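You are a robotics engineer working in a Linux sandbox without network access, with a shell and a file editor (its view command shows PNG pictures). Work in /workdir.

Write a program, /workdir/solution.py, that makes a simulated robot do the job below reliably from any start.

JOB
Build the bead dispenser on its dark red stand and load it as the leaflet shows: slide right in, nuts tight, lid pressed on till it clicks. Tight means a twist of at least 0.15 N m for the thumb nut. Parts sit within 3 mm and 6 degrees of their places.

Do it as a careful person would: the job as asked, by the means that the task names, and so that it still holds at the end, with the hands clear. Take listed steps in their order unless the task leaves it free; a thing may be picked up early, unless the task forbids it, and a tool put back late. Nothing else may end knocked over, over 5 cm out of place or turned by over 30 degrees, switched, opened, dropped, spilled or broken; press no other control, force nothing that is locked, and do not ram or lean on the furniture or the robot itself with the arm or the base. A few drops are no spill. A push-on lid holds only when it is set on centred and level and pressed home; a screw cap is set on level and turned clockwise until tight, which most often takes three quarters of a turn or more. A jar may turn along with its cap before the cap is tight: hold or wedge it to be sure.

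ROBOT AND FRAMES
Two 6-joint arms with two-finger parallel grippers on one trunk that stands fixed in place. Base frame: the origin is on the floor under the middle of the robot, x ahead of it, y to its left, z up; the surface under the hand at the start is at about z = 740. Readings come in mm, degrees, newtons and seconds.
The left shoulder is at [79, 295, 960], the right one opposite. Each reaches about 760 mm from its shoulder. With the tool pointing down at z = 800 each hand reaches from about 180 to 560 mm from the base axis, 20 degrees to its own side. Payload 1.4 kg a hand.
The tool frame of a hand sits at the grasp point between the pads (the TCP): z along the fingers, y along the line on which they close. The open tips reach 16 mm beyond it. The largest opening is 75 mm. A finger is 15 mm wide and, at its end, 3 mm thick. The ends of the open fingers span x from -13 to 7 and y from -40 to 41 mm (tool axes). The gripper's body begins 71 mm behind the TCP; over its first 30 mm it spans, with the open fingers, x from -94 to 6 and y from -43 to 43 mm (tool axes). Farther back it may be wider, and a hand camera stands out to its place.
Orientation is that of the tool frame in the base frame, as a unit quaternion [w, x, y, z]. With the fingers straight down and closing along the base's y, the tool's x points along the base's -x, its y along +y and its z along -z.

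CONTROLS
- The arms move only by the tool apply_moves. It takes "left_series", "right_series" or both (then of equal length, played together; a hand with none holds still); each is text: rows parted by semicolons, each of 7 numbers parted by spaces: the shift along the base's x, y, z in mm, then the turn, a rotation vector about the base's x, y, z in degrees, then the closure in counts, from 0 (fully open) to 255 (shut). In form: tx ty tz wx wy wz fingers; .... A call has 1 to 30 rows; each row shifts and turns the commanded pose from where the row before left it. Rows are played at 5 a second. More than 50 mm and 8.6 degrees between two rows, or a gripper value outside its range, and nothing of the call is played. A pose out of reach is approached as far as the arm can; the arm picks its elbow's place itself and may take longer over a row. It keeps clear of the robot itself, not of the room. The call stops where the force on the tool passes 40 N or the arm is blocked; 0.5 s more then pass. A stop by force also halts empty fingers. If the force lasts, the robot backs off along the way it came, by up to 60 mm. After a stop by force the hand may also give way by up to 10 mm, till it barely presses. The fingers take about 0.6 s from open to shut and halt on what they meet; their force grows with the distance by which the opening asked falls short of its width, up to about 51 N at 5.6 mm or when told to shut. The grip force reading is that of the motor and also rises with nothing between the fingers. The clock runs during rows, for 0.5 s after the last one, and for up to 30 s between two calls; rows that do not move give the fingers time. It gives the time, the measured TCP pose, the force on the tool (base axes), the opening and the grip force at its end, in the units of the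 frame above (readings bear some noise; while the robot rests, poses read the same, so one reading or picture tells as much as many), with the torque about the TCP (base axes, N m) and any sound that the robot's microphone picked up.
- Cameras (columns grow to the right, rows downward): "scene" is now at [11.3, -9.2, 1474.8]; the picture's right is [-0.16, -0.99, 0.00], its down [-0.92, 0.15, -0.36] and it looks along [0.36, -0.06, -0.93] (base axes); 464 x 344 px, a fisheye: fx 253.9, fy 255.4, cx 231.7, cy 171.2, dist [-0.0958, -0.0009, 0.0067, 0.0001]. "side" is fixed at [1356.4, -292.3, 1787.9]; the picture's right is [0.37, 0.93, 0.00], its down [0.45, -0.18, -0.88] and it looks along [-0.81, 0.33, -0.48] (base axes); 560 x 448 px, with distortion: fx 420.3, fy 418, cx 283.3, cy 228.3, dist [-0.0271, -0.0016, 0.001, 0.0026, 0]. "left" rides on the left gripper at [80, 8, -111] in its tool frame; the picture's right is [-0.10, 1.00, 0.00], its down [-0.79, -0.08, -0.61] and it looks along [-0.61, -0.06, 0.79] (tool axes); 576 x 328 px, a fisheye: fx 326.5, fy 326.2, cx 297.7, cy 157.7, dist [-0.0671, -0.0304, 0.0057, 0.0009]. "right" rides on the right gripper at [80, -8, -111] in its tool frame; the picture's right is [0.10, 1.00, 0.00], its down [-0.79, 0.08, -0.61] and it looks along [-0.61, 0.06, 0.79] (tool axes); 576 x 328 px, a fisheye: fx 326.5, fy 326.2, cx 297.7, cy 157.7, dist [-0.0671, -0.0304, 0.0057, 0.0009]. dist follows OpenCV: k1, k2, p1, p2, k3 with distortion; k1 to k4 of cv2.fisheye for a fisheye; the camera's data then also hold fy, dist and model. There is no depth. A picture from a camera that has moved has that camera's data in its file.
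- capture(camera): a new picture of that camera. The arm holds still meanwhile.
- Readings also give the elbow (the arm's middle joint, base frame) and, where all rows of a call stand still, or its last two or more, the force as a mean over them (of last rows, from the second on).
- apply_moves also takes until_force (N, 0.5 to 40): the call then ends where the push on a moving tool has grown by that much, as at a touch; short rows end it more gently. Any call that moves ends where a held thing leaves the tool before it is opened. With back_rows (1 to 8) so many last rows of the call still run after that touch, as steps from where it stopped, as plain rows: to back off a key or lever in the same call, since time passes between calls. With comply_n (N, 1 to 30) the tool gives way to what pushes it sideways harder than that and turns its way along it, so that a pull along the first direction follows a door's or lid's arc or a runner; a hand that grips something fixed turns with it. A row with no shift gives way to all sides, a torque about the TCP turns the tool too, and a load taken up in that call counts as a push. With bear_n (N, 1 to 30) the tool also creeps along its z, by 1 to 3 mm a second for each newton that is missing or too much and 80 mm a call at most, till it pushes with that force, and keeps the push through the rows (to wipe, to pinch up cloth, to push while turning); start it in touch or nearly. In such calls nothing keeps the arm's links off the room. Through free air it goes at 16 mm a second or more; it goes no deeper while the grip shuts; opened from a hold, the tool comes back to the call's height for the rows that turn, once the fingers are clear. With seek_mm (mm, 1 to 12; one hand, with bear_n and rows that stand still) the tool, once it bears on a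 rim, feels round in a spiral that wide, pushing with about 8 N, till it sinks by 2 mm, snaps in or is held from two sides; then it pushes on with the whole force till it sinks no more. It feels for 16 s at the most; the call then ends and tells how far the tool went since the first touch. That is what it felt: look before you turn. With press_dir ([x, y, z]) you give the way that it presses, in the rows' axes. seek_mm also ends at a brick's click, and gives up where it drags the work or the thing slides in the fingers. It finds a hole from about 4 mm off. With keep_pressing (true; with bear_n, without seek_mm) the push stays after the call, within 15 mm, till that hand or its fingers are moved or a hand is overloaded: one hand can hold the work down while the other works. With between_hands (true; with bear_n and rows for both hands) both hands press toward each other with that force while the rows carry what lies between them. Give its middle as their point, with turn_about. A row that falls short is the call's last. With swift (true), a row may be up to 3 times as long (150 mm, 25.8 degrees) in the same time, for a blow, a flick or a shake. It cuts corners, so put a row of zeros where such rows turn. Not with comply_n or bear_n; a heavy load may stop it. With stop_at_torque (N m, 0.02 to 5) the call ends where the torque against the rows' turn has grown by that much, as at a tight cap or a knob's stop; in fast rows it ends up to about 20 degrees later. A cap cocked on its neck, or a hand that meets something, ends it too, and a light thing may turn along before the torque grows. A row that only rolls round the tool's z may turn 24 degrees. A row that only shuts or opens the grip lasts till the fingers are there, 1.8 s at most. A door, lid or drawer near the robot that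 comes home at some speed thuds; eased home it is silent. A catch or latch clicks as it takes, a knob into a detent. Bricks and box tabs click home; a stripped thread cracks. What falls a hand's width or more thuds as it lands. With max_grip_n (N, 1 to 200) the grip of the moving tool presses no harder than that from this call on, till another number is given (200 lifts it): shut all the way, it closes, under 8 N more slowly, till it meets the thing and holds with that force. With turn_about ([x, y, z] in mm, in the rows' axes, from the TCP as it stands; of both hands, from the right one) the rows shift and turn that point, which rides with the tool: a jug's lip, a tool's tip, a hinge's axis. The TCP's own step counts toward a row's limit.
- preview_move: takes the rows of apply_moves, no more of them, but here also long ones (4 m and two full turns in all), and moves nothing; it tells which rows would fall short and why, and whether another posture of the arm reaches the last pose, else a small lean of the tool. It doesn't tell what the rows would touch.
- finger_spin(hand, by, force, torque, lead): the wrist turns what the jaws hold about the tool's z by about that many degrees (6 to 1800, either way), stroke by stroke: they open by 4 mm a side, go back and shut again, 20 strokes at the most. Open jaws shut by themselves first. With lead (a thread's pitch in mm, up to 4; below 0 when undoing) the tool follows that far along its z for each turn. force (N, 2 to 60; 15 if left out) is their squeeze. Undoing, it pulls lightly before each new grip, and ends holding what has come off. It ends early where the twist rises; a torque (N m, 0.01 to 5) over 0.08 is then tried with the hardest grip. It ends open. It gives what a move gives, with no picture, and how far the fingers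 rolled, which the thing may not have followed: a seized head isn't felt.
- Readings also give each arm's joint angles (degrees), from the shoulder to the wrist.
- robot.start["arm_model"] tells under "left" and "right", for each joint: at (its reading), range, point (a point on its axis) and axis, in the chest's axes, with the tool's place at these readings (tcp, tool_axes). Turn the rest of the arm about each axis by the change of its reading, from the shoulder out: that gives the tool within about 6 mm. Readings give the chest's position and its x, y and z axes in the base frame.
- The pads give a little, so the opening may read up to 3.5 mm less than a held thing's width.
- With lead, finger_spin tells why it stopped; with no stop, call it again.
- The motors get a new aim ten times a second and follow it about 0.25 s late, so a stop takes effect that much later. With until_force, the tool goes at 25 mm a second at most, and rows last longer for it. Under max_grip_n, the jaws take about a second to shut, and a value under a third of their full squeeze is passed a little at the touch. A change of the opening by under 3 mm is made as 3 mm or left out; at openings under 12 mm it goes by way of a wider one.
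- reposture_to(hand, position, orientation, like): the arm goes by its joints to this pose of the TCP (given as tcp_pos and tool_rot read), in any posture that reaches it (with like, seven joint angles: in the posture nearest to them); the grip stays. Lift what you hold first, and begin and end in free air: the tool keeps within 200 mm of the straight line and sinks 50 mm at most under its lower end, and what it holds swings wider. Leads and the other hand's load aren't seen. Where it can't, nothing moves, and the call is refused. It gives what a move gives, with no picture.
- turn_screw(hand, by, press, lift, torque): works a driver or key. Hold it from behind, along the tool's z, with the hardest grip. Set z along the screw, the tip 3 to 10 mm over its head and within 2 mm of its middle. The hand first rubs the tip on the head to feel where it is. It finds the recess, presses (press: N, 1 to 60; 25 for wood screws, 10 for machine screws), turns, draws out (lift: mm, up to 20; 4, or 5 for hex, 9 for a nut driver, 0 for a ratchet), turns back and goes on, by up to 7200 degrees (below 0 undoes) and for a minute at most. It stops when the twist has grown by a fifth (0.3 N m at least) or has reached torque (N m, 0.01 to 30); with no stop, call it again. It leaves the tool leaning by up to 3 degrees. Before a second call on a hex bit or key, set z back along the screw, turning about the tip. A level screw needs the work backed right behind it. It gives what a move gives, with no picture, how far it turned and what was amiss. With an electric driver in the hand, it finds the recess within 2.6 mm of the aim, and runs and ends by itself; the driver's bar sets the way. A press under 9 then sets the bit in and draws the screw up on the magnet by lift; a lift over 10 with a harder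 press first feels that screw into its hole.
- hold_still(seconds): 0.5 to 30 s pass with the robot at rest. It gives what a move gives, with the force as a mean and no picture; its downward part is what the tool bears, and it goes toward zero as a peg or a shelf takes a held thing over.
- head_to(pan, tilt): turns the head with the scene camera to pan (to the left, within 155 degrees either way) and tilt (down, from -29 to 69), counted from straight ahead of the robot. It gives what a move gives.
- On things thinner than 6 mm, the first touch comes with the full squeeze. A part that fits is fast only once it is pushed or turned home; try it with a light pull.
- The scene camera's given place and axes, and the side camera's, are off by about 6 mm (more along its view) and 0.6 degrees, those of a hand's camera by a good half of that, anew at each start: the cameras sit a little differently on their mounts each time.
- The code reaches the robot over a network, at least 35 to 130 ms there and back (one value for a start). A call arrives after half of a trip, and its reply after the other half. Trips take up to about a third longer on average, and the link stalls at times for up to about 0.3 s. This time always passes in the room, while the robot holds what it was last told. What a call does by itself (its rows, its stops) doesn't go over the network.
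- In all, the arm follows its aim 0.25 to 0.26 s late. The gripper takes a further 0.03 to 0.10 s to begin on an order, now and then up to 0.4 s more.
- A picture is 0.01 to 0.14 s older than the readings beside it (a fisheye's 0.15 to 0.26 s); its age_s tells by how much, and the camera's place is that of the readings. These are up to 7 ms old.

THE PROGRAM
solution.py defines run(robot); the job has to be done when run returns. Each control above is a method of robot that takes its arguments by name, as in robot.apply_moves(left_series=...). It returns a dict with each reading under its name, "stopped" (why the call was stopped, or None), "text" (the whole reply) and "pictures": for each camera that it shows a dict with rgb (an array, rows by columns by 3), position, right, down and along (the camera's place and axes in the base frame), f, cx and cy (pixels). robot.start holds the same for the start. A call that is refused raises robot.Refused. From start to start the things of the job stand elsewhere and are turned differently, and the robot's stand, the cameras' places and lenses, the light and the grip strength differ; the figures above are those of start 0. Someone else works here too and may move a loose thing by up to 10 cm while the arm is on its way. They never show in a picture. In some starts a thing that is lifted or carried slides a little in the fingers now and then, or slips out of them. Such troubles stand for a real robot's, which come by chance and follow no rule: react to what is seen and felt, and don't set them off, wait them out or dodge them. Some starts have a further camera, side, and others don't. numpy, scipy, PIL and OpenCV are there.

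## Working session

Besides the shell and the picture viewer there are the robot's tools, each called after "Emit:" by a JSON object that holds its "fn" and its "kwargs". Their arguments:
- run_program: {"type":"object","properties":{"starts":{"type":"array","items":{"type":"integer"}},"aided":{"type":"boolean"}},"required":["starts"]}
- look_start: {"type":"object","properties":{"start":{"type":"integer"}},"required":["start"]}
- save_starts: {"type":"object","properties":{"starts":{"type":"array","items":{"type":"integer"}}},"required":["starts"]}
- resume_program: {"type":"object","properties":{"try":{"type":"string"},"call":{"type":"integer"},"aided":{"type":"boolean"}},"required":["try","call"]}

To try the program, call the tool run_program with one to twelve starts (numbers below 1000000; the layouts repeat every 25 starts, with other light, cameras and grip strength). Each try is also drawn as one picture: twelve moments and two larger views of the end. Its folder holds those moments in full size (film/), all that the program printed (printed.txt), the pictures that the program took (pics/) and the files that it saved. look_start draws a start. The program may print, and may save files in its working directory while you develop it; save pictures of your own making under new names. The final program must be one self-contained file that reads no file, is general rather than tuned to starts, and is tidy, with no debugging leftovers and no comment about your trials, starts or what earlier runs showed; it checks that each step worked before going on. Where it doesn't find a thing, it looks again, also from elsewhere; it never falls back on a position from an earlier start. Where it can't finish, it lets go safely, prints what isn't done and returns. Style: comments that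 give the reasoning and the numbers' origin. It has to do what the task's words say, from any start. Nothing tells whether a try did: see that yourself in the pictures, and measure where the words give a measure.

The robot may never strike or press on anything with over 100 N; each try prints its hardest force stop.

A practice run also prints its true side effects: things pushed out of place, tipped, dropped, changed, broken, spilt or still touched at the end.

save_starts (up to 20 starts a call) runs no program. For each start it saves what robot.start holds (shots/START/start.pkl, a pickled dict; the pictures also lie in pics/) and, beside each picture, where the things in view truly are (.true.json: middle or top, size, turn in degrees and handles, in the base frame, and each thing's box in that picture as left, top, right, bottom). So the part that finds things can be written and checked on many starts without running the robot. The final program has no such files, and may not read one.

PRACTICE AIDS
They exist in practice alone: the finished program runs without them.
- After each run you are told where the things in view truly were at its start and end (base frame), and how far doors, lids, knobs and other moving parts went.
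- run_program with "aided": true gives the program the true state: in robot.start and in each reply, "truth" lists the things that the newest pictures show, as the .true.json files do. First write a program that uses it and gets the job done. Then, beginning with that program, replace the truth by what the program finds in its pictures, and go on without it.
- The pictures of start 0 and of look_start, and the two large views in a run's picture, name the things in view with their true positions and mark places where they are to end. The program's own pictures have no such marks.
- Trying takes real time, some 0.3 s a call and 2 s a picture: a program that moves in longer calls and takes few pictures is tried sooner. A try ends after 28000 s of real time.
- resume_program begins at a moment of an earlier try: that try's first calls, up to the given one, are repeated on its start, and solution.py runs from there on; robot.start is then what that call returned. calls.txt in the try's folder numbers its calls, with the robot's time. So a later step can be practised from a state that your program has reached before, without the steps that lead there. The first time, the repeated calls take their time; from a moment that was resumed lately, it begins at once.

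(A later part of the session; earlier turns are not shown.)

```bash
cd /workdir; cat src/f_cell.py src/g_find.py
```

```text
# ------------------------------------------------------------- the workplace

ROUND = ("nut", "cup", "tube", "bead", "lid")


def area_grid(pitch):
    """Table points in the stand's frame: the bench in front of the leaflets."""
    x, y = np.meshgrid(np.arange(-460, 581, pitch), np.arange(-360, 161, pitch))
    return np.stack([x, y, 0 * x], -1).astype(float)


class Part:
    def __init__(self, kind, T):
        self.kind, self.shape, self.T, self.done = kind, SHAPES[kind], T, False

    def prisms(self):
        T = self.T
        if self.kind == "slide":
            return [prism(T, half=(67.4, 16.9), top=21.4), prism(T, 56.5, corner=8, top=37)]
        if self.kind == "cover":
            return [prism(T, half=(58, 40), top=6), prism(T, corner=17.5, top=20.7)]
        if self.kind == "rest":
            return [prism(T, half=(75, 25), top=12)]
        r, top = {"nut": (11, 14), "cup": (22, 18.6), "tube": (20, 82), "bead": (10, 20), "lid": (21, 13)}[self.kind]
        return [prism(T, corner=r, top=top)]

    def balls(self):
        """Balls, in the part's frame, that cover its underside."""
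        if self.kind == "slide":
            return np.array([(x, y, 5, 5) for x in np.linspace(-64, 64, 7) for y in (-13, 13)])
        if self.kind == "cover":
            return np.array([(x, y, 3, 3) for x in np.linspace(-56, 56, 5) for y in (-38, 0, 38)])
        r = GRIPS[self.kind][1] / 2 - 4
        return np.c_[circle(r, 4, n=6)[:, :3], np.full(6, 4)]


class Cell:
    """The two arms, the stand and the parts, as far as they are known."""

    def __init__(self, robot):
        self.robot = robot
        self.arms = {side: Arm(robot, side) for side in SIDE}
        self.stand, self.stand_shape = None, stand_shape()
        self.parts = []
        self.bare = np.zeros(area_grid(8).size // 3)    # 1: bare table, -1: clutter, 0: not seen

    def on_stand(self, x, y, z, yaw=0.0):
        return self.stand @ upright([x, y, z], yaw)

    def block(self):
        return prism(self.stand, half=(59.8, 39.8), top=BLOCK_TOP)

    def board(self):
        return prism(self.stand, y=-29, half=(75, 78.8), top=BOARD_TOP)

    def obstacles(self, *but):
        # The robot's own beam, 8 mm larger than the head camera shows it.
        S, found = self.stand, [prism(np.eye(4), half=(180, 423), top=888)]
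        if S is None:
            return found
        found += [self.block(), self.board(), prism(S, 34, -41.5, (13.5, 11.5), top=30)]
        found += [prism(S, x, y, corner=3, top=STUD_TOP) for x, y in STUDS]
        # The leaflets and a tray of samples stand in a row behind the stand.
        found += [prism(S, 250, 210, (350, 30), top=275), prism(S, -210, 245, (110, 100), top=85)]
        held = [arm.held for arm in self.arms.values()]
        for part in self.parts:
            if part not in but and part not in held:
                found += part.prisms()
        return found

    def clutter(self, point, within=75):
        """Things near a point that the fingers should rather not touch: the ring and
        whatever else was seen, taken to be as high as a capsule cup."""
        cells = apply(self.stand, area_grid(8).reshape(-1, 3)[self.bare < 0])
        cells = cells[norm(cells[:, :2] - point[:2]) < within]
        return [prism(self.stand, *RING, corner=25, top=7)] + [prism(pose(c), corner=3, top=28) for c in cells]

    def others(self, *but):
        """Shapes and poses of all that may hide something from a camera, the stand first."""
        return [(self.stand_shape, self.stand)] + [(p.shape, p.T) for p in self.parts if p not in but and p.shape]

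    # ------------------------------------------------------------ moving about

    def balls(self, arm):
        """The hand, opened as it is or is about to be, and what it holds."""
        balls = hand_balls(arm.side, max(arm.opening, 75 * (1 - arm.closure / 255)))
        if arm.held:
            own = arm.held.balls()
            balls = np.vstack([balls, np.c_[apply(arm.grasp, own[:, :3]), own[:, 3]]])
        return balls

    def travel(self, arm, goal):
        """Takes the hand to a pose in free air, with the other arm out of the way."""
        for other in self.arms.values():
            if other is not arm:
                self.park(other)
        return self.follow(arm, goal)

    def follow(self, arm, goal):
        """Tells whether the hand got to `goal`; if it doesn't at once, it tries higher ways."""
        for lowest in (0, 110, 230):
            far = difference(goal, arm.hand)
            if norm(far[:3]) > 220 or norm(far[3:]) > 20:
                arm.local, arm.anchored = np.eye(4), False
            arm.bias = np.zeros(6)
            path = route(arm, arm.hand, goal, self.balls(arm), self.obstacles(), lowest)
            # Three of the path's steps to a row, but a gentle start and end.
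            n = len(path)
            chosen = sorted({1, 2, *range(4, n - 3, 3), n - 3, n - 2, n - 1} & set(range(n)))
            stopped = arm.go(*path[chosen], step=40)
            # Friction leaves a hand up to 5 mm and 1.5 degrees behind.
            lag = difference(arm.aim, arm.read)
            if not stopped and norm(lag[:3]) < 8 and norm(lag[3:]) < 2.5:
                arm.resync(0.4)
                return True
            print("LAG", lag, stopped)  # DEV
            if not stopped:
                # Either it presses on something, or rows fell short. Back in free air only the latter shows.
                arm.go(*path[:-8:-1])
                arm.resync(1)
        return False

    def park(self, arm):
        s = SIDE[arm.side]
        place = shoulder(arm.side) + [130, 225 * s, 40]
        if norm(arm.hand[:3, 3] - place) > 30:
            self.follow(arm, hand_at(place, 60 * s, 0))

    # --------------------------------------------------------------- calibration

    def measure_mount(self, arm, views):
        """Places the camera in the hand by the outline of the fingers."""
        doubt, information, total = [4, 4, 4, 0.3, 0.3, 0.3], np.zeros((6, 6)), np.zeros(6)
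        for view in views:
            view.T, view.hand = arm.nominal, None
            fit = view.fit_around(finger_shape(view.opening), np.eye(4), doubt, (-4, 0, 4), spread=8)
            if fit.score > 0.5:
                weight = np.linalg.inv(fit.cov)
                information += weight
                total += weight @ difference(fit.T, np.eye(4))
        if not information.any():
            return False
        arm.mount = inv(nudged(np.eye(4), np.linalg.solve(information, total))) @ arm.nominal
        return True

    def anchor(self, arm, view, q, learn=False):
        """Sets a view right by the stand, as far as that is in sight."""
        shape, others, centre = self.stand_shape, self.others()[1:], view.hand[:3, 3]
        if not arm.sightings:
            fit = view.fit_around(shape, self.stand, [12, 12, 8, 3, 3, 4], (-16, 0, 16), others, 11)
        elif arm.anchored:
            fit = view.fit(shape, self.stand, [1.2, 1.2, 1, 0.3, 0.3, 0.3], others, 4, centre)
        else:
            doubt = np.array([2, 2, 2, 0.6, 0.6, 0.6]) * (2 if len(arm.sightings) < 3 else 1)
            fit = view.fit(shape, self.stand, doubt, others, 8, centre)
        view.anchor = fit  # DEV
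        if fit.count < (12 if arm.anchored else 40) or fit.score < (0.4 if arm.anchored and fit.count > 50 else 0.55):
            return
        if learn and fit.count >= 40:
            fit = view.fit(shape, fit.T, [9, 9, 9, 4, 4, 4], others, 2)
        view.move_to(self.stand @ inv(fit.T) @ view.T)
        if learn and fit.count >= 40:
            arm.learn(q, view.hand, Fit(self.stand, cov=fit.cov))
        arm.anchored = True

    def look(self, arm, learn=False):
        """A view from the hand, as true as the stand in it can make it."""
        view = arm.picture()
        self.anchor(arm, view, arm.angles(), learn)
        arm.seen_at(view.hand)
        return view

    def viewpoint(self, arm, target, distance, elevation, turn=0.0):
        """A hand pose within reach whose camera looks at `target`, or None.

        The camera looks down by `elevation`, and `turn` degrees to the left of
        the way from the shoulder. The fingers hide the middle of the picture's
        far half, so the target is put 10 degrees to the near side of its axis.
        """
        yaw = bearing(arm.side, target) + turn
        T = hand_at([0, 0, 0], yaw, 90 - elevation - 37.7 + 10)
        sight = upright([0, 0, 0], yaw)[:3, :3] @ rot([0, elevation, 0]) @ [distance, 0, 0]
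        T = shifted(T, target - sight - (T @ arm.mount)[:3, 3])
        free = clearance(T[None], hand_balls(arm.side, 75), self.obstacles())[0] > 30
        return T if free and arm.slack(T) > 4 else None

    def sight(self, arm, hand):
        """Anchors the arm on its way to the pose `hand`.

        A leaning hand's camera looks over the stand rather than at it. So it
        looks from a little farther back, but with the wrist already set.
        """
        offsets = np.array(list(itertools.product((0, -50, -100, -150), (0, -60, 60), (0, 40))), float)
        yaw = yaw_of(hand @ upright([0, 0, 0], 90)) + 90
        options = pose(hand[:3, 3] + offsets @ rot(yaw * UP).T, hand[:3, :3])
        fine = (arm.slack(options) > 3) & (clearance(options, self.balls(arm), self.obstacles()) > 20)
        best, view = (0.0, hand), arm.view
        for T, offset in zip(options[fine], offsets[fine]):
            view.hand, view.T, view.opening = T, T @ arm.mount, arm.opening
            others = [(arm.held.shape, T @ arm.grasp)] if arm.held else []
            merit = min(len(view.visible_edges(self.stand_shape, self.stand, view.surroundings(others))[0]), 110)
            if merit - 0.2 * norm(offset) > best[0]:
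                best = merit - 0.2 * norm(offset), T
        self.travel(arm, best[1])
        return self.look(arm, learn=True)

    def calibrate(self, arm):
        """Looks at the stand from three sides, each time with another opening."""
        target, views = apply(self.stand, [0, -15, 45]), []
        choices = [(280, 50), (320, 42), (380, 35), (450, 32), (530, 28), (620, 26)]
        for turn, opening in ((0, 75), (40, 50), (-40, 30)):
            spots = (self.viewpoint(arm, target, d, e, turn * share) for d, e in choices for share in (1, 0.6))
            spot = next((T for T in spots if T is not None), None)
            if spot is not None:
                arm.closure = closure_for(opening)
                self.travel(arm, spot)
                views.append((arm.picture(), arm.angles()))
        self.measure_mount(arm, [view for view, _ in views])
        for view, q in views:
            view.hand, arm.anchored = arm.model(q), False
            view.T = view.hand @ arm.mount
            self.anchor(arm, view, q, learn=True)
        arm.local, arm.anchored = np.eye(4), False
        return bool(arm.sightings)

    def find_stand(self, view):
        """The best fit of the stand to any dark red patch of about its size."""
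        _, _, stats, middles = cv2.connectedComponentsWithStats((view.looks[RED] > 0.5).astype(np.uint8))
        best = Fit(None)
        for stat, middle in zip(stats[1:], middles[1:]):
            p = view.on_level(middle, TABLE + 50)
            area = stat[4] * (norm(p - view.T[:3, 3]) / view.lens.f[0]) ** 2
            if 2500 < area < 25000 and norm(p[:2]) < 950 and p[0] > 100:
                for yaw in range(-180, 1, 20):
                    fit = view.fit(self.stand_shape, upright([p[0], p[1], TABLE], yaw), [20, 20, 3, 0.3, 0.3, 15])
                    if fit.count > 60 and fit.score > best.score:
                        best = fit
        return best


# ------------------------------------------------------------------ searching

# What each kind shows from above, in the order of search, large before small:
# how many there are, the height of the top, its half length, half width and
# corner radius, and its colour. The wooden rest matters as the beads' support.
TOPS = {"cover": (1, 6, 54, 36, 4, PURPLE), "slide": (1, 19, 67, 17, 0, WOOD),
        "rest": (1, 11, 75, 25, 0, WOOD), "lid": (1, 10, 0, 0, 21, PURPLE),
        "cup": (1, 16, 0, 0, 22, GREEN), "bead": (3, 12, 0, 0, 10.5, PURPLE),
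        "nut": (2, 12, 0, 0, 11, BRASS), "tube": (1, 78, 0, 0, 19, WHITE)}


def correlate(image, kernel):
    return cv2.filter2D(np.float32(image), -1, np.float32(kernel), borderType=cv2.BORDER_CONSTANT)


def hints(view, stand, kind, others):
    """The places and yaws at which a view looks most like the top of this kind.

    The picture is mapped onto the level of that top, where it has its true
    outline, and is matched by the direction of its edges and by colour.
    """
    _, level, a, b, corner, colour = TOPS[kind]
    pitch = 4 if a else 2
    grid = apply(stand, area_grid(pitch) + level * UP)
    local = apply(inv(view.T), grid)
    uv = view.lens.project(local)
    free = ~np.isin(view.expected(others), (HAND, RED, colour))
    free = sample(cv2.erode(np.float32(free), np.ones((2, 2))), uv / 4) * view.lens.shows(local) * (norm(local) < 600)

    def mapped(image):
        return sample(cv2.GaussianBlur(image, (0, 0), 0.3 * pitch), uv)

    # Squaring the gradient as a complex number drops its sign and keeps its direction.
    image = mapped(view.mixed)
    slope = (cv2.Sobel(image, -1, 1, 0) + 1j * cv2.Sobel(image, -1, 0, 1)) / 8
    slope = (slope * slope).sum(-1) / (0.7 * image[..., 0] + 0.15) ** 2
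    slope *= ramp(np.abs(slope) ** 0.5, 0.01, 0.06) * free / (np.abs(slope) + 1e-9)
    # Brass and clear plastic mirror anything, but aren't purple, green or red.
    plain = colour in (BRASS, WHITE)
    look = -mapped(view.looks[PURPLE] + view.looks[GREEN] + view.looks[RED]) if plain else mapped(view.looks[colour]) * free
    steps = pitch * np.arange(-int((a + corner + 14) / pitch), int((a + corner + 14) / pitch) + 1)
    patch = np.stack([*np.meshgrid(steps, steps), 0 * np.outer(steps, steps)], -1)
    yaws, merits = np.arange(0, 180 if a else 1, 10), []
    for yaw in yaws:
        out = gaps(patch, [(0, 0, yaw, a, b, corner, 999)], table=False)
        rim, inside, band = np.exp(-0.5 * (out / pitch) ** 2), out < 0, (out > 2) & (out < 10)
        rim = rim / rim.sum() * np.exp(2j * np.arctan2(*np.gradient(out)))
        merits.append(correlate(slope.real, rim.real) + correlate(slope.imag, rim.imag)
                      + correlate(look, inside / inside.sum() - (0 if plain else 0.7) * band / band.sum()))
    best, found = np.max(merits, 0), []
    while len(found) < 5 and best.max() > (0.4 if plain else 0.65):
        i, j = np.unravel_index(best.argmax(), best.shape)
        found.append((grid[i, j], yaw_of(stand) + yaws[np.argmax([m[i, j] for m in merits])]))
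        best[norm(grid - grid[i, j]) < b + corner + 4] = 0
    return found


def likeness(view, kind, fit, others):
    """How like the part a fitted outline is, from 0 to 1, and the share of it in sight."""
    inside, outside, share = view.colour_match(SHAPES[kind], fit.T, TOPS[kind][5], others)
    if kind == "nut":
        # Brass shows anything from black to white, but the bore is darker than the face.
        dark = view.at(view.looks[DARK], apply(fit.T, np.vstack([[0, 0, 13.9], circle(7, 13.9, n=12)[:, :3]])))
        return fit.score * ramp(dark[0] - np.median(dark[1:]), 0, 0.4), share
    if kind == "tube":
        # The clear body leaves only faint edges; the collar has next to no colour.
        vivid = view.at(view.vivid, apply(fit.T, circle(17, 80)[:, :3])).mean()
        return min(1.0, 1.25 * fit.score) * ramp(vivid, 0.4, 0.2), share
    # Glare pales the large flat tops of the cover and the wooden parts.
    return fit.score * ramp(inside - 0.5 * outside, 0, 0.8 if kind == "cup" else 0.5 if kind in ROUND else 0.3), share


class Finder(Cell):

    def lookouts(self, arm, cells):
        """Hand poses to search from, and how well each shows each cell, from 0 to 1."""
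        out, swing, height, turn, lean = np.array(list(itertools.product(
            (220, 300, 380, 460), range(-75, 61, 15), (150, 210), (-70, -35, 0, 35, 70), (-20, 0))), float).T
        swing *= SIDE[arm.side]
        points = shoulder(arm.side) * [1, 1, 0] + np.c_[
            out * np.cos(np.radians(swing)), out * np.sin(np.radians(swing)), TABLE + height]
        hands = hand_at(points, swing + turn, lean)
        hands = hands[(arm.slack(hands) > 6) & (points[:, 0] > 230)
                      & (clearance(hands, hand_balls(arm.side, 0), self.obstacles()) > 45)]
        cameras, lens = hands @ arm.mount, arm.lens
        # The shut fingers, widened by half a small part, hide the same pixels from everywhere.
        rays = lens.coarse_rays()
        free = first_hits(rays.reshape(-1, 3), hand_solids(0) @ arm.mount)[0] < 0
        free = cv2.erode(np.float32(free.reshape(rays.shape[:2]) & lens.shows(rays)), np.ones((9, 9)))
        local, back = apply(inv(cameras), cells), cameras[:, None, :3, 3] - cells
        worth = sample(free, lens.project(local) / 4)
        worth *= ramp(norm(back), 540, 330) * ramp(back[..., 2] / norm(back), 0.45, 0.75)
        for z in (25, 50, 75):
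            worth *= gaps(cells + back * z / back[..., 2:], [self.block()]) > 5
        return hands, worth

    def resting(self, view, point, yaw):
        """The pose of a part whose top shows at `point`: on the rest, the board or the table."""
        ray = (point - view.T[:3, 3]) / (point[2] - view.T[2, 3])
        for support in [p.prisms()[0] for p in self.parts if p.kind == "rest"] + [self.board()]:
            p = point + ray * (support[6] - TABLE)
            if gaps(p * [1, 1, 0], [support], table=False) < 0:
                return upright([p[0], p[1], support[6]], yaw)
        return upright([point[0], point[1], TABLE], yaw)

    def rate(self, views, kind, T):
        """How like a part at T the views look, from 0 to 1, and its pose in the best of them."""
        others, total, weights, best = self.others(), 0.0, 0.3, (0.0, T)
        for view in views:
            top = apply(inv(view.T), T[:3, 3] + TOPS[kind][1] * UP)
            if norm(top) < 600 and view.lens.shows(top, -20):
                doubt = [4, 4, 1, 0.2, 0.2, 0.01 if kind in ROUND else 5]
                fit = view.fit_around(SHAPES[kind], T, doubt, (-4, 0, 4) if kind == "nut" else (0,), others, 5.5)
                like, share = likeness(view, kind, fit, others)
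                weight = ramp(share, 0.3, 0.9) * ramp(norm(top), 620, 350) * (fit.count >= 15)
                total, weights = total + like * weight, weights + weight
                best = max(best, (like * weight, fit.T), key=lambda b: b[0])
        return total / weights, best[1]

    def candidates(self, views, kind, memory):
        """Rated poses of a kind, best first; `memory` keeps each view's hints."""
        others, poses = self.others(), []
        for view in views:
            if (view, kind) not in memory:
                memory[view, kind] = hints(view, self.stand, kind, others)
            for point, yaw in memory[view, kind]:
                for turn in (0, 180) if kind == "slide" else (0,):
                    poses.append(self.rate([view], kind, self.resting(view, point, yaw + turn)))
        found = []
        for rating, T in sorted(poses, key=lambda p: -p[0]):
            taken = [other for _, other in found] + [p.T for p in self.parts if p.kind == kind]
            if rating > 0.12 and len(found) < 6 and all(norm(T[:3, 3] - other[:3, 3]) > 14 for other in taken):
                found.append(self.rate(views, kind, T))
        return sorted(found, key=lambda p: -p[0])

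    def missing(self, kind):
        return TOPS[kind][0] - sum(p.kind == kind for p in self.parts)

    def identify(self, views, least, memory):
        """Adds the missing parts that are rated over `least`; gives the places of likely others."""
        unsure = []
        for kind in filter(self.missing, TOPS):
            for rating, T in self.candidates(views, kind, memory)[:self.missing(kind)]:
                if rating > least and all(norm(T[:3, 3] - p.T[:3, 3]) > 14 for p in self.parts if p.kind == kind):
                    self.parts.append(Part(kind, upright(T[:3, 3], yaw_of(T))))
                else:
                    unsure.append(T[:3, 3])
        return unsure

    def map_clutter(self, views):
        """Marks where the table is bare, and where only strong colour has shown 14 mm above it."""
        points = apply(self.stand, area_grid(8).reshape(-1, 3) + 14 * UP)
        for view in views:
            free = cv2.erode(np.float32(view.expected(self.others()) == NOTHING), np.ones((4, 4)))
            local = apply(inv(view.T), points)
            seen = (view.at(free, points, 4) > 0.5) & view.lens.shows(local) & (norm(local) < 500) & (self.bare <= 0)
            self.bare[seen] = np.where(view.at(view.vivid, points)[seen] > 0.42, -1, 1)

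    def search(self, lost=()):
        """Looks until all missing parts are found; first around the places of those `lost`.

        Each view is taken from where most of what is still unseen shows, so
        that a part hidden by the stand or by glare is seen from another side.
        """
        cells = apply(self.stand, area_grid(20).reshape(-1, 3))
        cells = cells[np.minimum(radius("left", cells), radius("right", cells)) < 720]

        def around(places, width):
            return sum(np.exp(-(norm(cells[:, :2] - p[:2]) / width) ** 2) for p in places)

        weights = ramp(norm(cells - self.stand[:3, 3]), 800, 300) * (0.03 if lost else 1) + around(lost, 110)
        spots = [(arm, *self.lookouts(arm, cells)) for arm in self.arms.values()]
        views, memory = [], {}
        for count in range(1, 25):
            arm, hands, worth = max(spots, key=lambda s: (s[2] @ weights).max())
            k = (worth @ weights).argmax()
            weights *= 1 - 0.8 * worth[k]
            worth[k] = 0
            arm.closure = 255
            self.travel(arm, hands[k])
            views.append(self.look(arm, learn=True))
            if count >= (2 if lost else 8) and count % 2 == 0:
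                # Parts rate 0.5 to 0.9 and look-alikes under 0.35. With many views, less has to do.
                unsure = self.identify(views, 0.45 if count < 14 else 0.33 if count < 20 else 0.25, memory)
                weights += 10 * weights.mean() * around(unsure, 30)
                if not any(map(self.missing, TOPS)):
                    break
        self.map_clutter(views)
        absent = [kind for kind in TOPS if kind != "rest" and self.missing(kind)]
        if absent:
            raise Stuck("can't find: " + ", ".join(absent))
```

```bash
cd /workdir; cat src/h_handle.py
```

```text
# ---------------------------------------------------------- picking and placing

Plan = collections.namedtuple("Plan", "cost arm yaw lean goal", defaults=(np.inf, None, 0, 0, None))

# Squeeze in N: gentle on the thin cup and the beads, else all that the fingers
# have, since the slide hangs 56 mm off its knob and the lid has to be pressed.
SQUEEZE = {"cup": 25, "bead": 25}


def cheapest(take, put, turns):
    """Least cost, and the indices of turn, yaw and lean, of one grip that serves
    two places, where the part is turned by one of `turns` steps of YAWS."""
    total = np.array([take + np.roll(put, -turn, 0) for turn in turns])
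    return total.min(), *np.unravel_index(total.argmin(), total.shape)


class Handler(Finder):

    def __init__(self, robot):
        super().__init__(robot)
        self.failures = []      # arm, place and hand yaw of each grip that went wrong

    def costs(self, arm, part, T, spare):
        return grip_costs(arm, part.kind, T, self.obstacles(part), self.clutter(T[:3, 3]), spare)

    def take_costs(self, arm, part):
        """What each grip costs where the part lies; one that failed is tried from another side."""
        cost = self.costs(arm, part, part.T, 7)
        for other, place, yaw in self.failures:
            if other is arm and norm(place - part.T[:3, 3]) < 30:
                cost += 4 * ramp(np.abs(wrap(yaw_of(part.T) + YAWS - yaw)), 50, 10)[:, None]
        return cost

    def plan(self, part, goals):
        """The cheapest way to take a part to one of the poses `goals` in one grip."""
        best = Plan()
        for arm in self.arms.values():
            take = self.take_costs(arm, part)
            for goal in goals if np.isfinite(take).any() else ():
                put = self.costs(arm, part, goal, 4)
                cost, k, i, j = cheapest(take, put, range(len(YAWS)) if part.kind in ROUND else [0])
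                plan = Plan(cost, arm, YAWS[i], LEANS[j], goal @ upright([0, 0, 0], YAWS[k]))
                if part.kind == "bead":
                    # A ball may be picked up with one lean and let go with another.
                    (i, j), (k, m) = (np.unravel_index(c.argmin(), c.shape) for c in (take, put))
                    turn = grip_pose("bead", goal, YAWS[k], LEANS[m]) @ inv(grip_pose("bead", np.eye(4), YAWS[i], LEANS[j]))
                    plan = Plan(take.min() + put.min(), arm, YAWS[i], LEANS[j],
                                twist(np.r_[0, 0, 0, rotvec(turn[:3, :3])], apply(goal, BEAD * UP)) @ pose(goal[:3, 3]))
                best = min(best, plan, key=lambda p: p.cost)
        return best

    def free_spots(self, part):
        """Places for a part's grip point on bare table, with the room around each."""
        grid = area_grid(8)
        points = apply(self.stand, grid.reshape(-1, 3))
        room = 8 * cv2.distanceTransform(np.uint8(self.bare >= 0).reshape(grid.shape[:2]), cv2.DIST_L2, 3).ravel()
        room = np.minimum(room, gaps(points + UP, self.obstacles(part), table=False))
        # The bench's front edge is 360 mm from the stand; nothing is put within 100 mm of it.
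        room[(self.bare <= 0) | (grid[..., 1].ravel() < -260) | (points[:, 0] < 200)] = 0
        merit = np.minimum(room, 90) - 0.15 * np.abs(points[:, 1]) - 0.15 * np.abs(points[:, 0] - 380)
        merit[room < 35] = -np.inf
        for _ in range(10):
            if np.isfinite(merit.max()):
                yield points[merit.argmax()]
                merit[norm(points - points[merit.argmax()]) < 70] = -np.inf

    def plan_aside(self, part, goals):
        """The way to a free spot on the table from which one of `goals` can be reached."""
        best, prisms, steps = Plan(), self.obstacles(part), np.arange(len(YAWS))
        takes = {arm: self.take_costs(arm, part) for arm in self.arms.values()}
        puts = {arm: np.min([self.costs(arm, part, goal, 4) for goal in goals], 0) for arm in self.arms.values()}
        for spot in self.free_spots(part):
            poses = upright(spot, YAWS) @ pose([-GRIPS[part.kind][0], 0, 0])
            here = {arm: grip_costs(arm, part.kind, poses[0], prisms) for arm in self.arms.values()}
            onward = np.min([[cheapest(puts[arm], here[arm], [k])[0] for k in steps] for arm in here], 0)
            if part.kind in ROUND:
                onward[:] = onward.min()
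            balls = part.balls()
            room = (gaps(apply(poses, balls[:, :3]), prisms + self.clutter(spot, 170), table=False) - balls[:, 3]).min(1)
            onward += np.where(room > 10, 2 * ramp(room, 40, 10), np.inf)
            for arm, k in itertools.product(here, steps):
                cost, _, i, j = cheapest(takes[arm], here[arm], [k])
                best = min(best, Plan(cost + onward[k], arm, YAWS[i], LEANS[j], poses[k]), key=lambda p: p.cost)
        return best

    # ------------------------------------------------------------------ picking

    def refit(self, arm, part, doubt=None, shifts=(0,)):
        """Fits a resting part in a new picture; `doubt` is the last fit's covariance.

        The stand isn't used here. That way the pictures taken on the way down
        share one frame, and together they tell how far off the part is.
        """
        view, others = arm.picture(), self.others(part)
        turn = 0.01 if part.kind in ROUND else 5
        if doubt is None:
            doubt = np.diag(np.square([5, 5, 4 if part.kind == "bead" else 2, 0.4, 0.4, turn]))
        doubt = doubt + np.diag(np.square([0.4, 0.4, 0.3, 0.1, 0.1, turn / 50]))
        fit = view.fit_around(part.shape, part.T, doubt, shifts, others, 8 if len(shifts) > 1 else 5.5)
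        like = likeness(view, part.kind, fit, others)[0]
        print("  refit", round(fit.score, 2), round(like, 2), fit.count, difference(fit.T, part.T))  # DEV
        if like < 0.25 or fit.score < 0.35 or fit.count < 15:
            return None
        part.T = fit.T
        return fit.cov

    def take(self, part, plan):
        """Grips a resting part, lifts it and measures how it sits in the hand."""
        arm, (x, width, _) = plan.arm, GRIPS[part.kind]
        print("TAKE", part.kind, arm.side, round(plan.cost, 1), plan.lean, plan.yaw, part.T[:3, 3])  # DEV

        def grip(above):
            return shifted(grip_pose(part.kind, upright(part.T[:3, 3], yaw_of(part.T)), plan.yaw, plan.lean), above * UP)

        def missed(why):
            self.failures.append((arm, part.T[:3, 3], yaw_of(part.T) + plan.yaw))
            arm.jaws(width + 14)
            arm.go(way_up(arm, arm.hand, grip(HOVER)[2, 3])[-1])
            arm.resync(1)
            return Lost(part, why)

        arm.closure = closure_for(width + 14)
        for _ in range(3):
            if not self.travel(arm, grip(HOVER)):
                raise missed("the hand can't get there")
            before = part.T
            doubt = self.refit(arm, part, None, (-9, 0, 9))
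            if doubt is None:
                raise missed("it isn't where it was")
            if norm(difference(part.T, before)[:3]) < 6:
                break
        for above in (15, 0):
            stopped = arm.go(grip(above))
            if not above and not stopped:
                arm.settle(grip(0), 0.8, tries=3)
            if stopped or norm(difference(arm.hand, grip(above))[:3]) > (9 if above else 4):
                raise missed("the hand can't get down to it")
            nearer = self.refit(arm, part, doubt)
            doubt = doubt if nearer is None else nearer
        arm.settle(grip(0), 1.2, tries=2)
        arm.jaws(0, max_grip_n=SQUEEZE.get(part.kind, 200))
        print("  closed", arm.opening, difference(arm.hand, grip(0))[:3])  # DEV
        # The pads give, so the opening reads up to 3.5 mm short.
        if not -4.5 < arm.opening - width < 2:
            raise missed("the fingers didn't close on it")
        grasp = inv(arm.hand) @ part.T
        arm.held, arm.grasp = part, shifted(grasp, [0, -apply(grasp, [x, 0, 0])[1], 0])
        arm.go(shifted(arm.hand, HOVER * UP))
        self.check_grasp(arm, self.look(arm))

    def check_grasp(self, arm, view):
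        """Fits the held part in the picture and updates its pose in the hand.

        The fingers hide its flanks, so its size tells little about its distance;
        that stays as it was measured on the table, unless it has slid.
        """
        part, centre = arm.held, view.hand[:3, 3]
        others, along = self.others(part), (centre - view.T[:3, 3]) / norm(centre - view.T[:3, 3])
        tilt, turn = (0.01 if part.kind == "bead" else 1.5), (0.01 if part.kind in ROUND else 2)
        doubt = np.diag(np.square([1.5, 1.5, 1.5, tilt, tilt, turn]))
        doubt[:3, :3] -= (1.5 ** 2 - 0.15 ** 2) * np.outer(along, along)
        fit = view.fit(part.shape, part.T, doubt, others, 5.5, centre)
        if fit.score < 0.4:
            wide = view.fit_around(part.shape, part.T, [3, 3, 3, 3 * tilt, 3 * tilt, 2 * turn], (-8, -4, 0, 4, 8), others, 8, centre)
            print("   WIDE", round(fit.score, 2), round(wide.score, 2), difference(wide.T, part.T))  # DEV
            fit = wide if wide.score > fit.score + 0.15 else fit
        print("   held", round(fit.score, 2), fit.count, difference(fit.T, part.T), "anchor", round(view.anchor.score, 2), view.anchor.count)  # DEV
        if fit.score > 0.3 and fit.count >= 15:
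            part.T, arm.grasp = fit.T, inv(view.hand) @ fit.T

    def fetch(self, kind, goals):
        """Picks up a part so that it can go to one of `goals`; gives the arm and that goal."""
        for _ in range(4):
            loose = [p for p in self.parts if p.kind == kind and not p.done]
            plan, part = min(((self.plan(p, goals), p) for p in loose), key=lambda option: option[0].cost)
            detour, other = min(((self.plan_aside(p, goals), p) for p in loose), key=lambda option: option[0].cost)
            # Setting a part down on the way has to be worth a second grip.
            if plan.cost < detour.cost + 4:
                self.take(part, plan)
                return plan.arm, plan.goal
            if not detour.arm:
                break
            self.set_aside(other, detour)
        raise Stuck(f"no hand can take the {kind} to its place")

    # ------------------------------------------------------------------ placing

    def carry(self, arm, T, step=6.0, **options):
        """Moves the held part straight to T; gives how far from there it got."""
        arm.go(T @ inv(arm.grasp), step=step, **options)
        return difference(arm.hand @ arm.grasp, T)

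    def lower(self, arm, T, lag=6.5):
        """Sends the held part down to T in steps of 2 mm; gives the last step's pose.

        It ends at a click, or where the part stays `lag` mm behind: friction
        accounts for 2 mm of that, and each further mm is a push of 2 N. The push
        would drive a leaning hand outward, so each step steers it back.
        """
        arm.bias[2], top = 0, difference(arm.hand @ arm.grasp, T)[2]
        for above in np.linspace(top, 0, 2 + int(abs(top) / 2))[1:]:
            error = self.carry(arm, shifted(T, above * UP))
            print("     low", round(above, 1), error, arm.reply[arm.side + "_force"])  # DEV
            if error[2] > lag or "snap" in arm.reply["text"]:
                break
            arm.bias = np.clip(arm.bias - error * [0.6, 0.6, 0, 0, 0, 0.4], -6, 6)
        return shifted(T, above * UP)

    def let_go(self, arm):
        """Stops pushing, opens and rises clear of the part.

        It opens by 4 mm a side, but by 10 on top of the tube, where there is room.
        """
        part = arm.unhand()
        arm.play(between(arm.side, arm.aim, arm.read, 12))
        arm.jaws(GRIPS[part.kind][1] + (20 if part.kind in ("tube", "lid") else 8))
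        arm.go(way_up(arm, arm.hand, arm.hand[2, 3] + HOVER)[-1])

    def set_down(self, arm, T):
        for _ in range(3):
            if self.travel(arm, shifted(T, HOVER * UP) @ inv(arm.grasp)):
                break
            self.bare[norm(apply(self.stand, area_grid(8).reshape(-1, 3)) - T[:3, 3]) < 50] = -1
            T = self.spot_for(arm)
        self.check_grasp(arm, self.look(arm))
        # A descending hand stops 1 to 2 mm short, and the table's height is known to 2 mm.
        self.carry(arm, shifted(T, -3 * UP))
        part = arm.held
        self.let_go(arm)
        part.T = upright([*part.T[:2, 3], T[2, 3]], yaw_of(part.T) if part.kind not in ROUND else 0)

    def spot_for(self, arm):
        """The free spot and turn at which the hand can best set down what it holds."""
        options = []
        for spot in self.free_spots(arm.held):
            poses = upright(spot, YAWS) @ pose([-GRIPS[arm.held.kind][0], 0, 0])
            hands, balls = poses @ inv(arm.grasp), self.balls(arm)
            room = (gaps(apply(hands, balls[:, :3]), self.obstacles(), table=False) - balls[:, 3]).min(1)
            room = np.minimum(room, 3 * arm.slack(hands))
            options.append((room.max(), poses[room.argmax()]))
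        return max(options, key=lambda option: option[0])[1]

    def set_aside(self, part, plan):
        print("ASIDE", plan.goal[:3, 3])  # DEV
        self.take(part, plan)
        self.set_down(plan.arm, plan.goal)

    def bring(self, arm, T):
        """Takes the held part to 10 mm above T, and anchors the arm on the way."""
        self.sight(arm, shifted(T, 10 * UP) @ inv(arm.grasp))
        self.check_grasp(arm, arm.view)
        self.follow(arm, shifted(T, 10 * UP) @ inv(arm.grasp))
        self.check_grasp(arm, self.look(arm))

    def line_up(self, arm, T, lever=0.0):
        """Holds the part at T, as truly as the pictures can tell."""
        for _ in range(3):
            arm.go(T @ inv(arm.grasp))
            arm.settle(T @ inv(arm.grasp), 0.6, lever, 4)
            self.check_grasp(arm, self.look(arm))
            error = difference(arm.held.T, T)
            print("  line", error, self.true_error(arm.held))  # DEV
            if norm(error[:2]) + lever * np.radians(abs(error[5])) < 1 and abs(error[2]) < 2:
                return
```

```bash
cd /workdir; cat src/i_job.py
```

```text
# -------------------------------------------------------------------- the job

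class Guesses:
    """Where a hole may truly be, counted from where the pictures put it.

    They are off by about 2 mm along the line of sight and by 0.7 mm across it.
    """

    def __init__(self, arm, place):
        random, sight = np.random.default_rng(0), place[:3, 3] - (arm.hand @ arm.mount)[:3, 3]
        self.spots = random.normal(0, 0.7, (2000, 3)) + np.outer(random.normal(0, 2, 2000), sight / norm(sight))
        self.odds, self.heights = np.ones(2000), []

    @property
    def level(self):
        """The height of the rim."""
        return max(self.heights, default=0.0)

    def missed(self, at, on_top):
        """A part has come down at `at`, so the hole is over a millimetre from there.
        If it rests flat `on_top`, its height also tells the error along the line of sight."""
        self.odds *= 0.2 + ramp(norm(self.spots[:, :2] - at[:2]), 0.6, 1.5)
        self.heights += [at[2]] * bool(on_top)

    def best(self):
        odds = self.odds
        if self.heights:
            odds = odds * (0.05 + np.exp(-0.5 * ((self.spots[:, 2] - self.level) / 0.5) ** 2))
        near = np.exp(-0.5 * (norm(self.spots[:400, None, :2] - self.spots[:, :2]) / 0.8) ** 2)
        return self.spots[(near @ odds).argmax()] * [1, 1, 0]


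class Job(Handler):

    def prepare(self):
        """Finds the stand, calibrates both arms on it and finds the parts."""
        for arm in self.arms.values():
            self.park(arm)
        best = Fit(None)
        for pan, tilt in ((0, 55), (-30, 55), (30, 55), (0, 42), (-50, 45), (50, 45)):
            self.robot.head_to(pan=pan, tilt=tilt)
            time.sleep(0.3)
            picture = self.robot.capture(camera="scene")["pictures"]["scene"]
            best = max(best, self.find_stand(View(picture, camera_pose(picture))), key=lambda fit: fit.score)
            print("stand", best.score, None if best.T is None else (best.T[:3, 3], yaw_of(best.T)))  # DEV
            if best.score > 0.6:
                break
        if best.score < 0.3:
            raise Stuck("can't find the stand")
        self.stand = upright([*best.T[:2, 3], TABLE], yaw_of(best.T))
        for arm in self.arms.values():
            if not any(self.calibrate(arm) for _ in range(2)):
                raise Stuck(f"the {arm.side} camera can't make out the stand")
            print(arm.side, "mount", difference(arm.mount, arm.nominal), "off", arm.errors)  # DEV
        self.search()

    def clear_place(self, kind, goal):
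        """Sets aside what lies in a part's place, such as a bead in the ring."""
        for part in [p for p in self.parts if not p.done and p.kind not in (kind, "rest")]:
            if part.T[2, 3] > goal[2, 3] - 10 and norm(part.T[:2, 3] - goal[:2, 3]) < (GRIPS[kind][1] + GRIPS[part.kind][1]) / 2 + 6:
                plan = self.plan_aside(part, [self.on_stand(0, 0, TUBE_TOP)])
                if not plan.arm:
                    raise Stuck(f"the {part.kind} is in the way")
                self.set_aside(part, plan)

    def insert(self, arm, goal, entry, depth, lever=0.0):
        """Gets the held part past the rim that it meets `entry` mm above its place.

        It is lined up and sent `depth` mm farther. The arm gives, so if it lands
        on the rim it just stays there. It is then circled a little, and if that
        doesn't help, lifted and tried again where the hole now most likely is.
        """
        rim = shifted(goal, entry * UP)
        self.bring(arm, shifted(rim, 5 * UP))
        guesses, aim = Guesses(arm, rim), rim
        for _ in range(12):
            self.line_up(arm, shifted(aim, 5 * UP), lever)
            low = self.lower(arm, shifted(aim, -depth * UP))
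            for circled in (False, True):
                if circled:
                    turns = np.arange(1, 15) * np.pi / 3.5
                    arm.go(*[nudged(low, [r * np.cos(t), r * np.sin(t), 0, 0, 0, (lever > 0) * np.sin(1.5 * t)]) @ inv(arm.grasp)
                             for r, t in zip(np.linspace(1, 2.5, 14), turns)], low @ inv(arm.grasp))
                    self.lower(arm, shifted(aim, -depth * UP))
                self.check_grasp(arm, self.look(arm))
                at = difference(arm.held.T, rim)[:3]
                if lever:
                    at[2] = apply(arm.held.T, arm.held.balls()[:, :3] * [1, 1, 0])[:, 2].max() - rim[2, 3]
                print("  PECK", difference(aim, rim)[:2], circled, "at", at, arm.reply[arm.side + "_force"], self.true_error(arm.held))  # DEV
                # In the hole a part gets at least 4 mm lower than on the rim.
                if at[2] < guesses.level - 2.7 and norm(at[:2]) < 4:
                    return
                guesses.missed(at, arm.held.kind == "nut" and norm(at[:2]) < 4)
            aim = shifted(rim, guesses.best())
            arm.bias[:] = 0
            self.carry(arm, shifted(arm.held.T, (6 - at[2]) * UP))
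        raise Stuck(f"the {arm.held.kind} doesn't go in")

    def confirm(self, arm, part, place):
        """Whether a part shows in its place, from where the hand is or from two other sides."""
        for attempt in range(3):
            if attempt:
                self.look_at(arm, place[:3, 3], 35 if attempt == 1 else -35)
            doubt = [2, 2, 1, 2, 2, 0.01 if part.kind in ROUND else 2]
            fit = self.look(arm).fit(part.shape, place, doubt, self.others(part), 5.5)
            error = difference(fit.T, place)
            print("  left", part.kind, round(fit.score, 2), fit.count, error, self.true_error(Part(part.kind, fit.T)))  # DEV
            if fit.score > 0.35 and fit.count >= 15 and norm(error[:3]) < 2.5 and norm(error[3:]) < 4.5:
                return True
        return False

    def leave(self, arm, place):
        """Lets go. Gives the part if it stays in its place, else notes where it is."""
        part = arm.held
        self.let_go(arm)
        if self.confirm(arm, part, place):
            part.T, part.done = place, True
            return part
        doubt = [6, 6, 6, 8, 8, 0.01 if part.kind in ROUND else 6]
        fit = arm.view.fit_around(part.shape, place, doubt, (-8, 0, 8), self.others(part), 8)
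        if fit.score < 0.5:
            raise Lost(part, "it didn't stay in its place")
        part.T = fit.T
        return None

    def look_at(self, arm, point, turn, ways=((230, 50), (280, 42), (340, 35), (420, 30))):
        """Takes the hand to where it sees a point, at one of the distances and elevations `ways`."""
        spots = (self.viewpoint(arm, point, d, e, turn * share) for share in (1, 0.5, 0) for d, e in ways)
        spot = next((T for T in spots if T is not None), None)
        return spot is not None and self.travel(arm, spot)

    def merge(self, part):
        """From now on a fitted part counts toward the stand's outline."""
        self.stand_shape = self.stand_shape.joined(part.shape, apply(inv(self.stand), part.T[:3, 3]))
        part.shape = None

    def fit_slide(self):
        # It is lowered in 5 mm short of the channel's end, and pushed 5 mm past it.
        arm, goal = self.fetch("slide", [self.on_stand(SLIDE_HOME + 5, 0, CHANNEL_FLOOR)])
        self.insert(arm, goal, BLOCK_TOP - CHANNEL_FLOOR, 7, lever=60)
        self.carry(arm, goal)
        for x in (-5, -2.5):
            self.carry(arm, self.on_stand(SLIDE_HOME + x, 0, CHANNEL_FLOOR))
        part = self.leave(arm, self.on_stand(SLIDE_HOME, 0, CHANNEL_FLOOR))
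        if part:
            self.merge(part)
        return part

    def fit_cover(self):
        arm, goal = self.fetch("cover", [self.on_stand(0, 0, BLOCK_TOP, yaw) for yaw in (0, 180)])
        self.insert(arm, goal, STUD_TOP - BLOCK_TOP, 7, lever=53)
        self.carry(arm, shifted(goal, -2 * UP))
        part = self.leave(arm, goal)
        if part:
            self.merge(part)
        return part

    def fit_nut(self, stud):
        """Sets a nut on a stud, where it sinks freely by 5 mm, and screws it down."""
        place = self.on_stand(*stud, COVER_TOP)
        arm, goal = self.fetch("nut", [place])
        self.insert(arm, goal, STUD_TOP - COVER_TOP, 8)
        self.carry(arm, shifted(goal, (NUT_STARTED - 2) * UP))
        nut = self.leave(arm, shifted(place, NUT_STARTED * UP))
        if nut:
            nut.T = place
            if not any(self.tighten(nut) for _ in range(3)):
                raise Stuck("a nut doesn't get tight")
        return nut

    def stroke_range(self, nut):
        """The arm and lean that can swing farthest about a nut, and the ends of that swing."""
        best = (-np.inf,)
        for arm in self.arms.values():
            cost = grip_costs(arm, "nut", nut.T, self.obstacles(nut), spare=5)
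            for j, lean in enumerate(LEANS):
                free = np.tile(cost[:, j] - lean / 10 < 4, 2)
                for i, yaw in enumerate(YAWS):
                    n = np.argmin(np.r_[free[i:i + 25], False])
                    if n > 4 and n - lean / 8 > best[0]:
                        best = n - lean / 8, arm, lean, yaw, YAWS[i] + 5 * (n - 1)
        if len(best) == 1:
            raise Stuck("no hand can turn the nut")
        return best[1:]

    def tighten(self, nut):
        """Turns a nut clockwise, stroke by stroke, until three strokes running stall.

        The hand leans, so it swings about the stud instead of rolling its wrist.
        A stroke stalls at 0.2 N m beyond the joints' friction, against the 0.15
        asked; or the pads slip, and then the twist reads over 0.3 N m, where a
        free nut gives 0.1. The thread takes 6 turns; after fewer than 5, a
        picture has to show that the nut is down on the cover.
        """
        arm, lean, low, high = self.stroke_range(nut)
        print("TIGHTEN", arm.side, lean, low, high)  # DEV

        def at(yaw, above):
            return shifted(grip_pose("nut", nut.T, yaw, lean), above * UP)

        yaw, turned, stalls = (low + high) / 2, 0.0, 0
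        arm.closure = closure_for(32)
        self.sight(arm, at(yaw, 35))
        self.follow(arm, at(yaw, 30))
        self.look(arm)
        arm.go(at(yaw, 3))
        self.look(arm)
        while stalls < 3 and turned < 8 * 360:
            arm.go(*[at(a, 2) for a in np.linspace(yaw, high, 5)], step=36)
            arm.resync(0.4)
            print("   start", difference(arm.hand, at(high, 2)))  # DEV
            arm.jaws(0, max_grip_n=200)
            if arm.opening < 15:
                break
            # Slower toward the end, as a stop takes effect a quarter of a second late.
            stopped = arm.go(*[at(a, 1) for a in np.linspace(high, high - 30 if stalls else low, 5)],
                             step=14 if stalls else 18 if turned > 5.5 * 360 else 28, stop_at_torque=0.2)
            yaw = low + wrap(yaw_of(arm.hand @ inv(at(low, 0))))
            turned += max(high - yaw, 20)
            stalled = "torque" in (stopped or "") or arm.reply[arm.side + "_ft_torque"][2] > 0.27
            stalls = stalls + 1 if stalled else 0
            print("  turn", round(high - yaw), round(turned / 360, 1), arm.opening, arm.reply[arm.side + "_ft_torque"], arm.reply[arm.side + "_force"], (stopped or "")[:60])  # DEV
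            arm.jaws(32)
        arm.jaws(32)
        arm.go(at(yaw, HOVER))
        self.confirm(arm, nut, nut.T)  # DEV
        return stalls == 3 and (turned > 5 * 360 or self.confirm(arm, nut, nut.T))

    def fit_cup(self):
        place = self.on_stand(*RING, BOARD_TOP)
        self.clear_place("cup", place)
        arm, goal = self.fetch("cup", [place])
        # On its way down it passes within a millimetre of the chute's lip, 26 mm up.
        outward = -0.8 * self.stand[:3, 1]
        self.bring(arm, shifted(goal, 30 * UP))
        self.line_up(arm, shifted(goal, 30 * UP + outward))
        self.carry(arm, shifted(goal, 9 * UP + outward))
        self.line_up(arm, shifted(goal, 8 * UP))
        self.carry(arm, shifted(goal, -3 * UP))
        return self.leave(arm, goal)

    def fit_tube(self):
        arm, goal = self.fetch("tube", [self.on_stand(0, 0, COVER_TOP)])
        self.insert(arm, goal, SOCKET_TOP - COVER_TOP, 7)
        self.lower(arm, shifted(goal, -3 * UP))
        return self.leave(arm, goal)

    @property
    def tube(self):
        return next(part for part in self.parts if part.kind == "tube")

    def over_tube(self, arm, goal):
        """Brings the held part above `goal`, and gives that pose set right by the
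        tube's mouth: the tube has a degree or two of play in its socket."""
        self.bring(arm, shifted(goal, 10 * UP))
        tube, mouth = self.tube, [0, 0, TUBE_TOP - COVER_TOP]
        fit = arm.view.fit(tube.shape, tube.T, [0.5, 0.5, 0.7, 0.8, 0.8, 0.01], self.others(tube), 5.5)
        print("  mouth", round(fit.score, 2), fit.count, apply(fit.T, mouth) - apply(tube.T, mouth))  # DEV
        return shifted(goal, apply(fit.T, mouth) - apply(tube.T, mouth)) if fit.score > 0.4 else goal

    def load_bead(self):
        arm, goal = self.fetch("bead", [self.on_stand(0, 0, TUBE_TOP + 2)])
        # Opening fingers would catch the tube's rim, so their tips stay 6 mm above it.
        hand = goal @ inv(arm.grasp)
        tips = hand[2, 3] - tip_depth(180 - tilt_of(hand)) - TABLE - TUBE_TOP
        goal = self.over_tube(arm, shifted(goal, max(0, 6 - tips) * UP))
        self.line_up(arm, goal)
        bead = arm.held
        self.let_go(arm)
        bead.T, bead.done, bead.shape = self.on_stand(0, 0, CHANNEL_FLOOR), True, None
        if not self.confirm(arm, self.tube, self.tube.T):
            raise Stuck("the tube is no longer in its socket")
        if sum(part.kind == "bead" and part.done for part in self.parts) == 2:  # DEV
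            self.third_bead_shows()  # DEV
        if all(part.done for part in self.parts if part.kind == "bead"):
            self.third_bead_shows()
        return bead

    def third_bead_shows(self):
        """Whether the pile of beads reaches above the socket, which takes all three.

        From 15 degrees above, the purple cover isn't in the background. The milky
        wall pales the bead, so its colour is compared with that higher up.
        """
        top = apply(self.stand, [0, 0, CHANNEL_FLOOR + 5 * BEAD + 3])
        for turn, arm in itertools.product((0, 35, -35), sorted(self.arms.values(), key=lambda a: radius(a.side, top))):
            if self.look_at(arm, top, turn, ((240, 15), (300, 15), (380, 15))):
                view = self.look(arm)
                bead, empty = (view.at(view.looks[PURPLE], top + circle(3, z, n=8)[:, :3]).mean() for z in (0, 30))
                print("  PILE", arm.side, turn, round(bead, 2), round(empty, 2))  # DEV
                if bead > empty + 0.3:
                    return True
                return False  # DEV
        return False

    def fit_lid(self):
        """Presses the lid on until it clicks, which takes about 13 N; it is given up to 25."""
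        arm, goal = self.fetch("lid", [self.on_stand(0, 0, LID_HOME)])
        goal = self.over_tube(arm, goal)
        guesses, aim = Guesses(arm, goal), goal
        for _ in range(8):
            self.line_up(arm, shifted(aim, 10 * UP))
            self.lower(arm, shifted(aim, -18 * UP), 13)
            if "snap" in arm.reply["text"]:
                return self.leave(arm, goal)
            guesses.missed(difference(arm.hand @ arm.grasp, goal)[:3], False)
            aim = shifted(goal, guesses.best())
            arm.bias[:] = 0
        raise Stuck("the lid doesn't click")

    def attempt(self, step):
        """Repeats a step until it has worked; a lost part is searched for first."""
        for _ in range(6):
            try:
                if step():
                    return
            except Lost as trouble:
                print("Looking again for the", trouble)
                self.parts.remove(trouble.part)
                self.search([trouble.part.T[:3, 3]])
        raise Stuck("it went wrong six times")

    def withdraw(self):
        """Sets down what a hand still holds, and parks both hands."""
        for arm in self.arms.values():
            part = arm.held
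            try:
                if part:
                    arm.go(way_up(arm, arm.hand, arm.hand[2, 3] + HOVER)[-1])
                    self.set_down(arm, self.spot_for(arm))
            except Lost as trouble:
                print("Dropped the", trouble)
        for arm in self.arms.values():
            self.park(arm)


def run(robot):
    job = Job(robot)
    steps = [("slide", job.fit_slide), ("cover", job.fit_cover)]
    steps += [(f"nut {n}", functools.partial(job.fit_nut, stud)) for n, stud in enumerate(STUDS, 1)]
    steps += [("catch cup", job.fit_cup), ("tube", job.fit_tube)]
    steps += [(f"bead {n}", job.load_bead) for n in (1, 2, 3)] + [("lid", job.fit_lid)]
    try:
        job.prepare()
        while steps:
            print("STEP", steps[0][0], job.arms["left"].reply["clock"])  # DEV
            job.attempt(steps[0][1])
            steps.pop(0)
        print("Done: the dispenser is built and loaded.")
    except (Stuck, robot.Refused) as trouble:
        print(f"Stopped ({trouble}). Not done:", ", ".join(name for name, _ in steps))
    job.withdraw()
```

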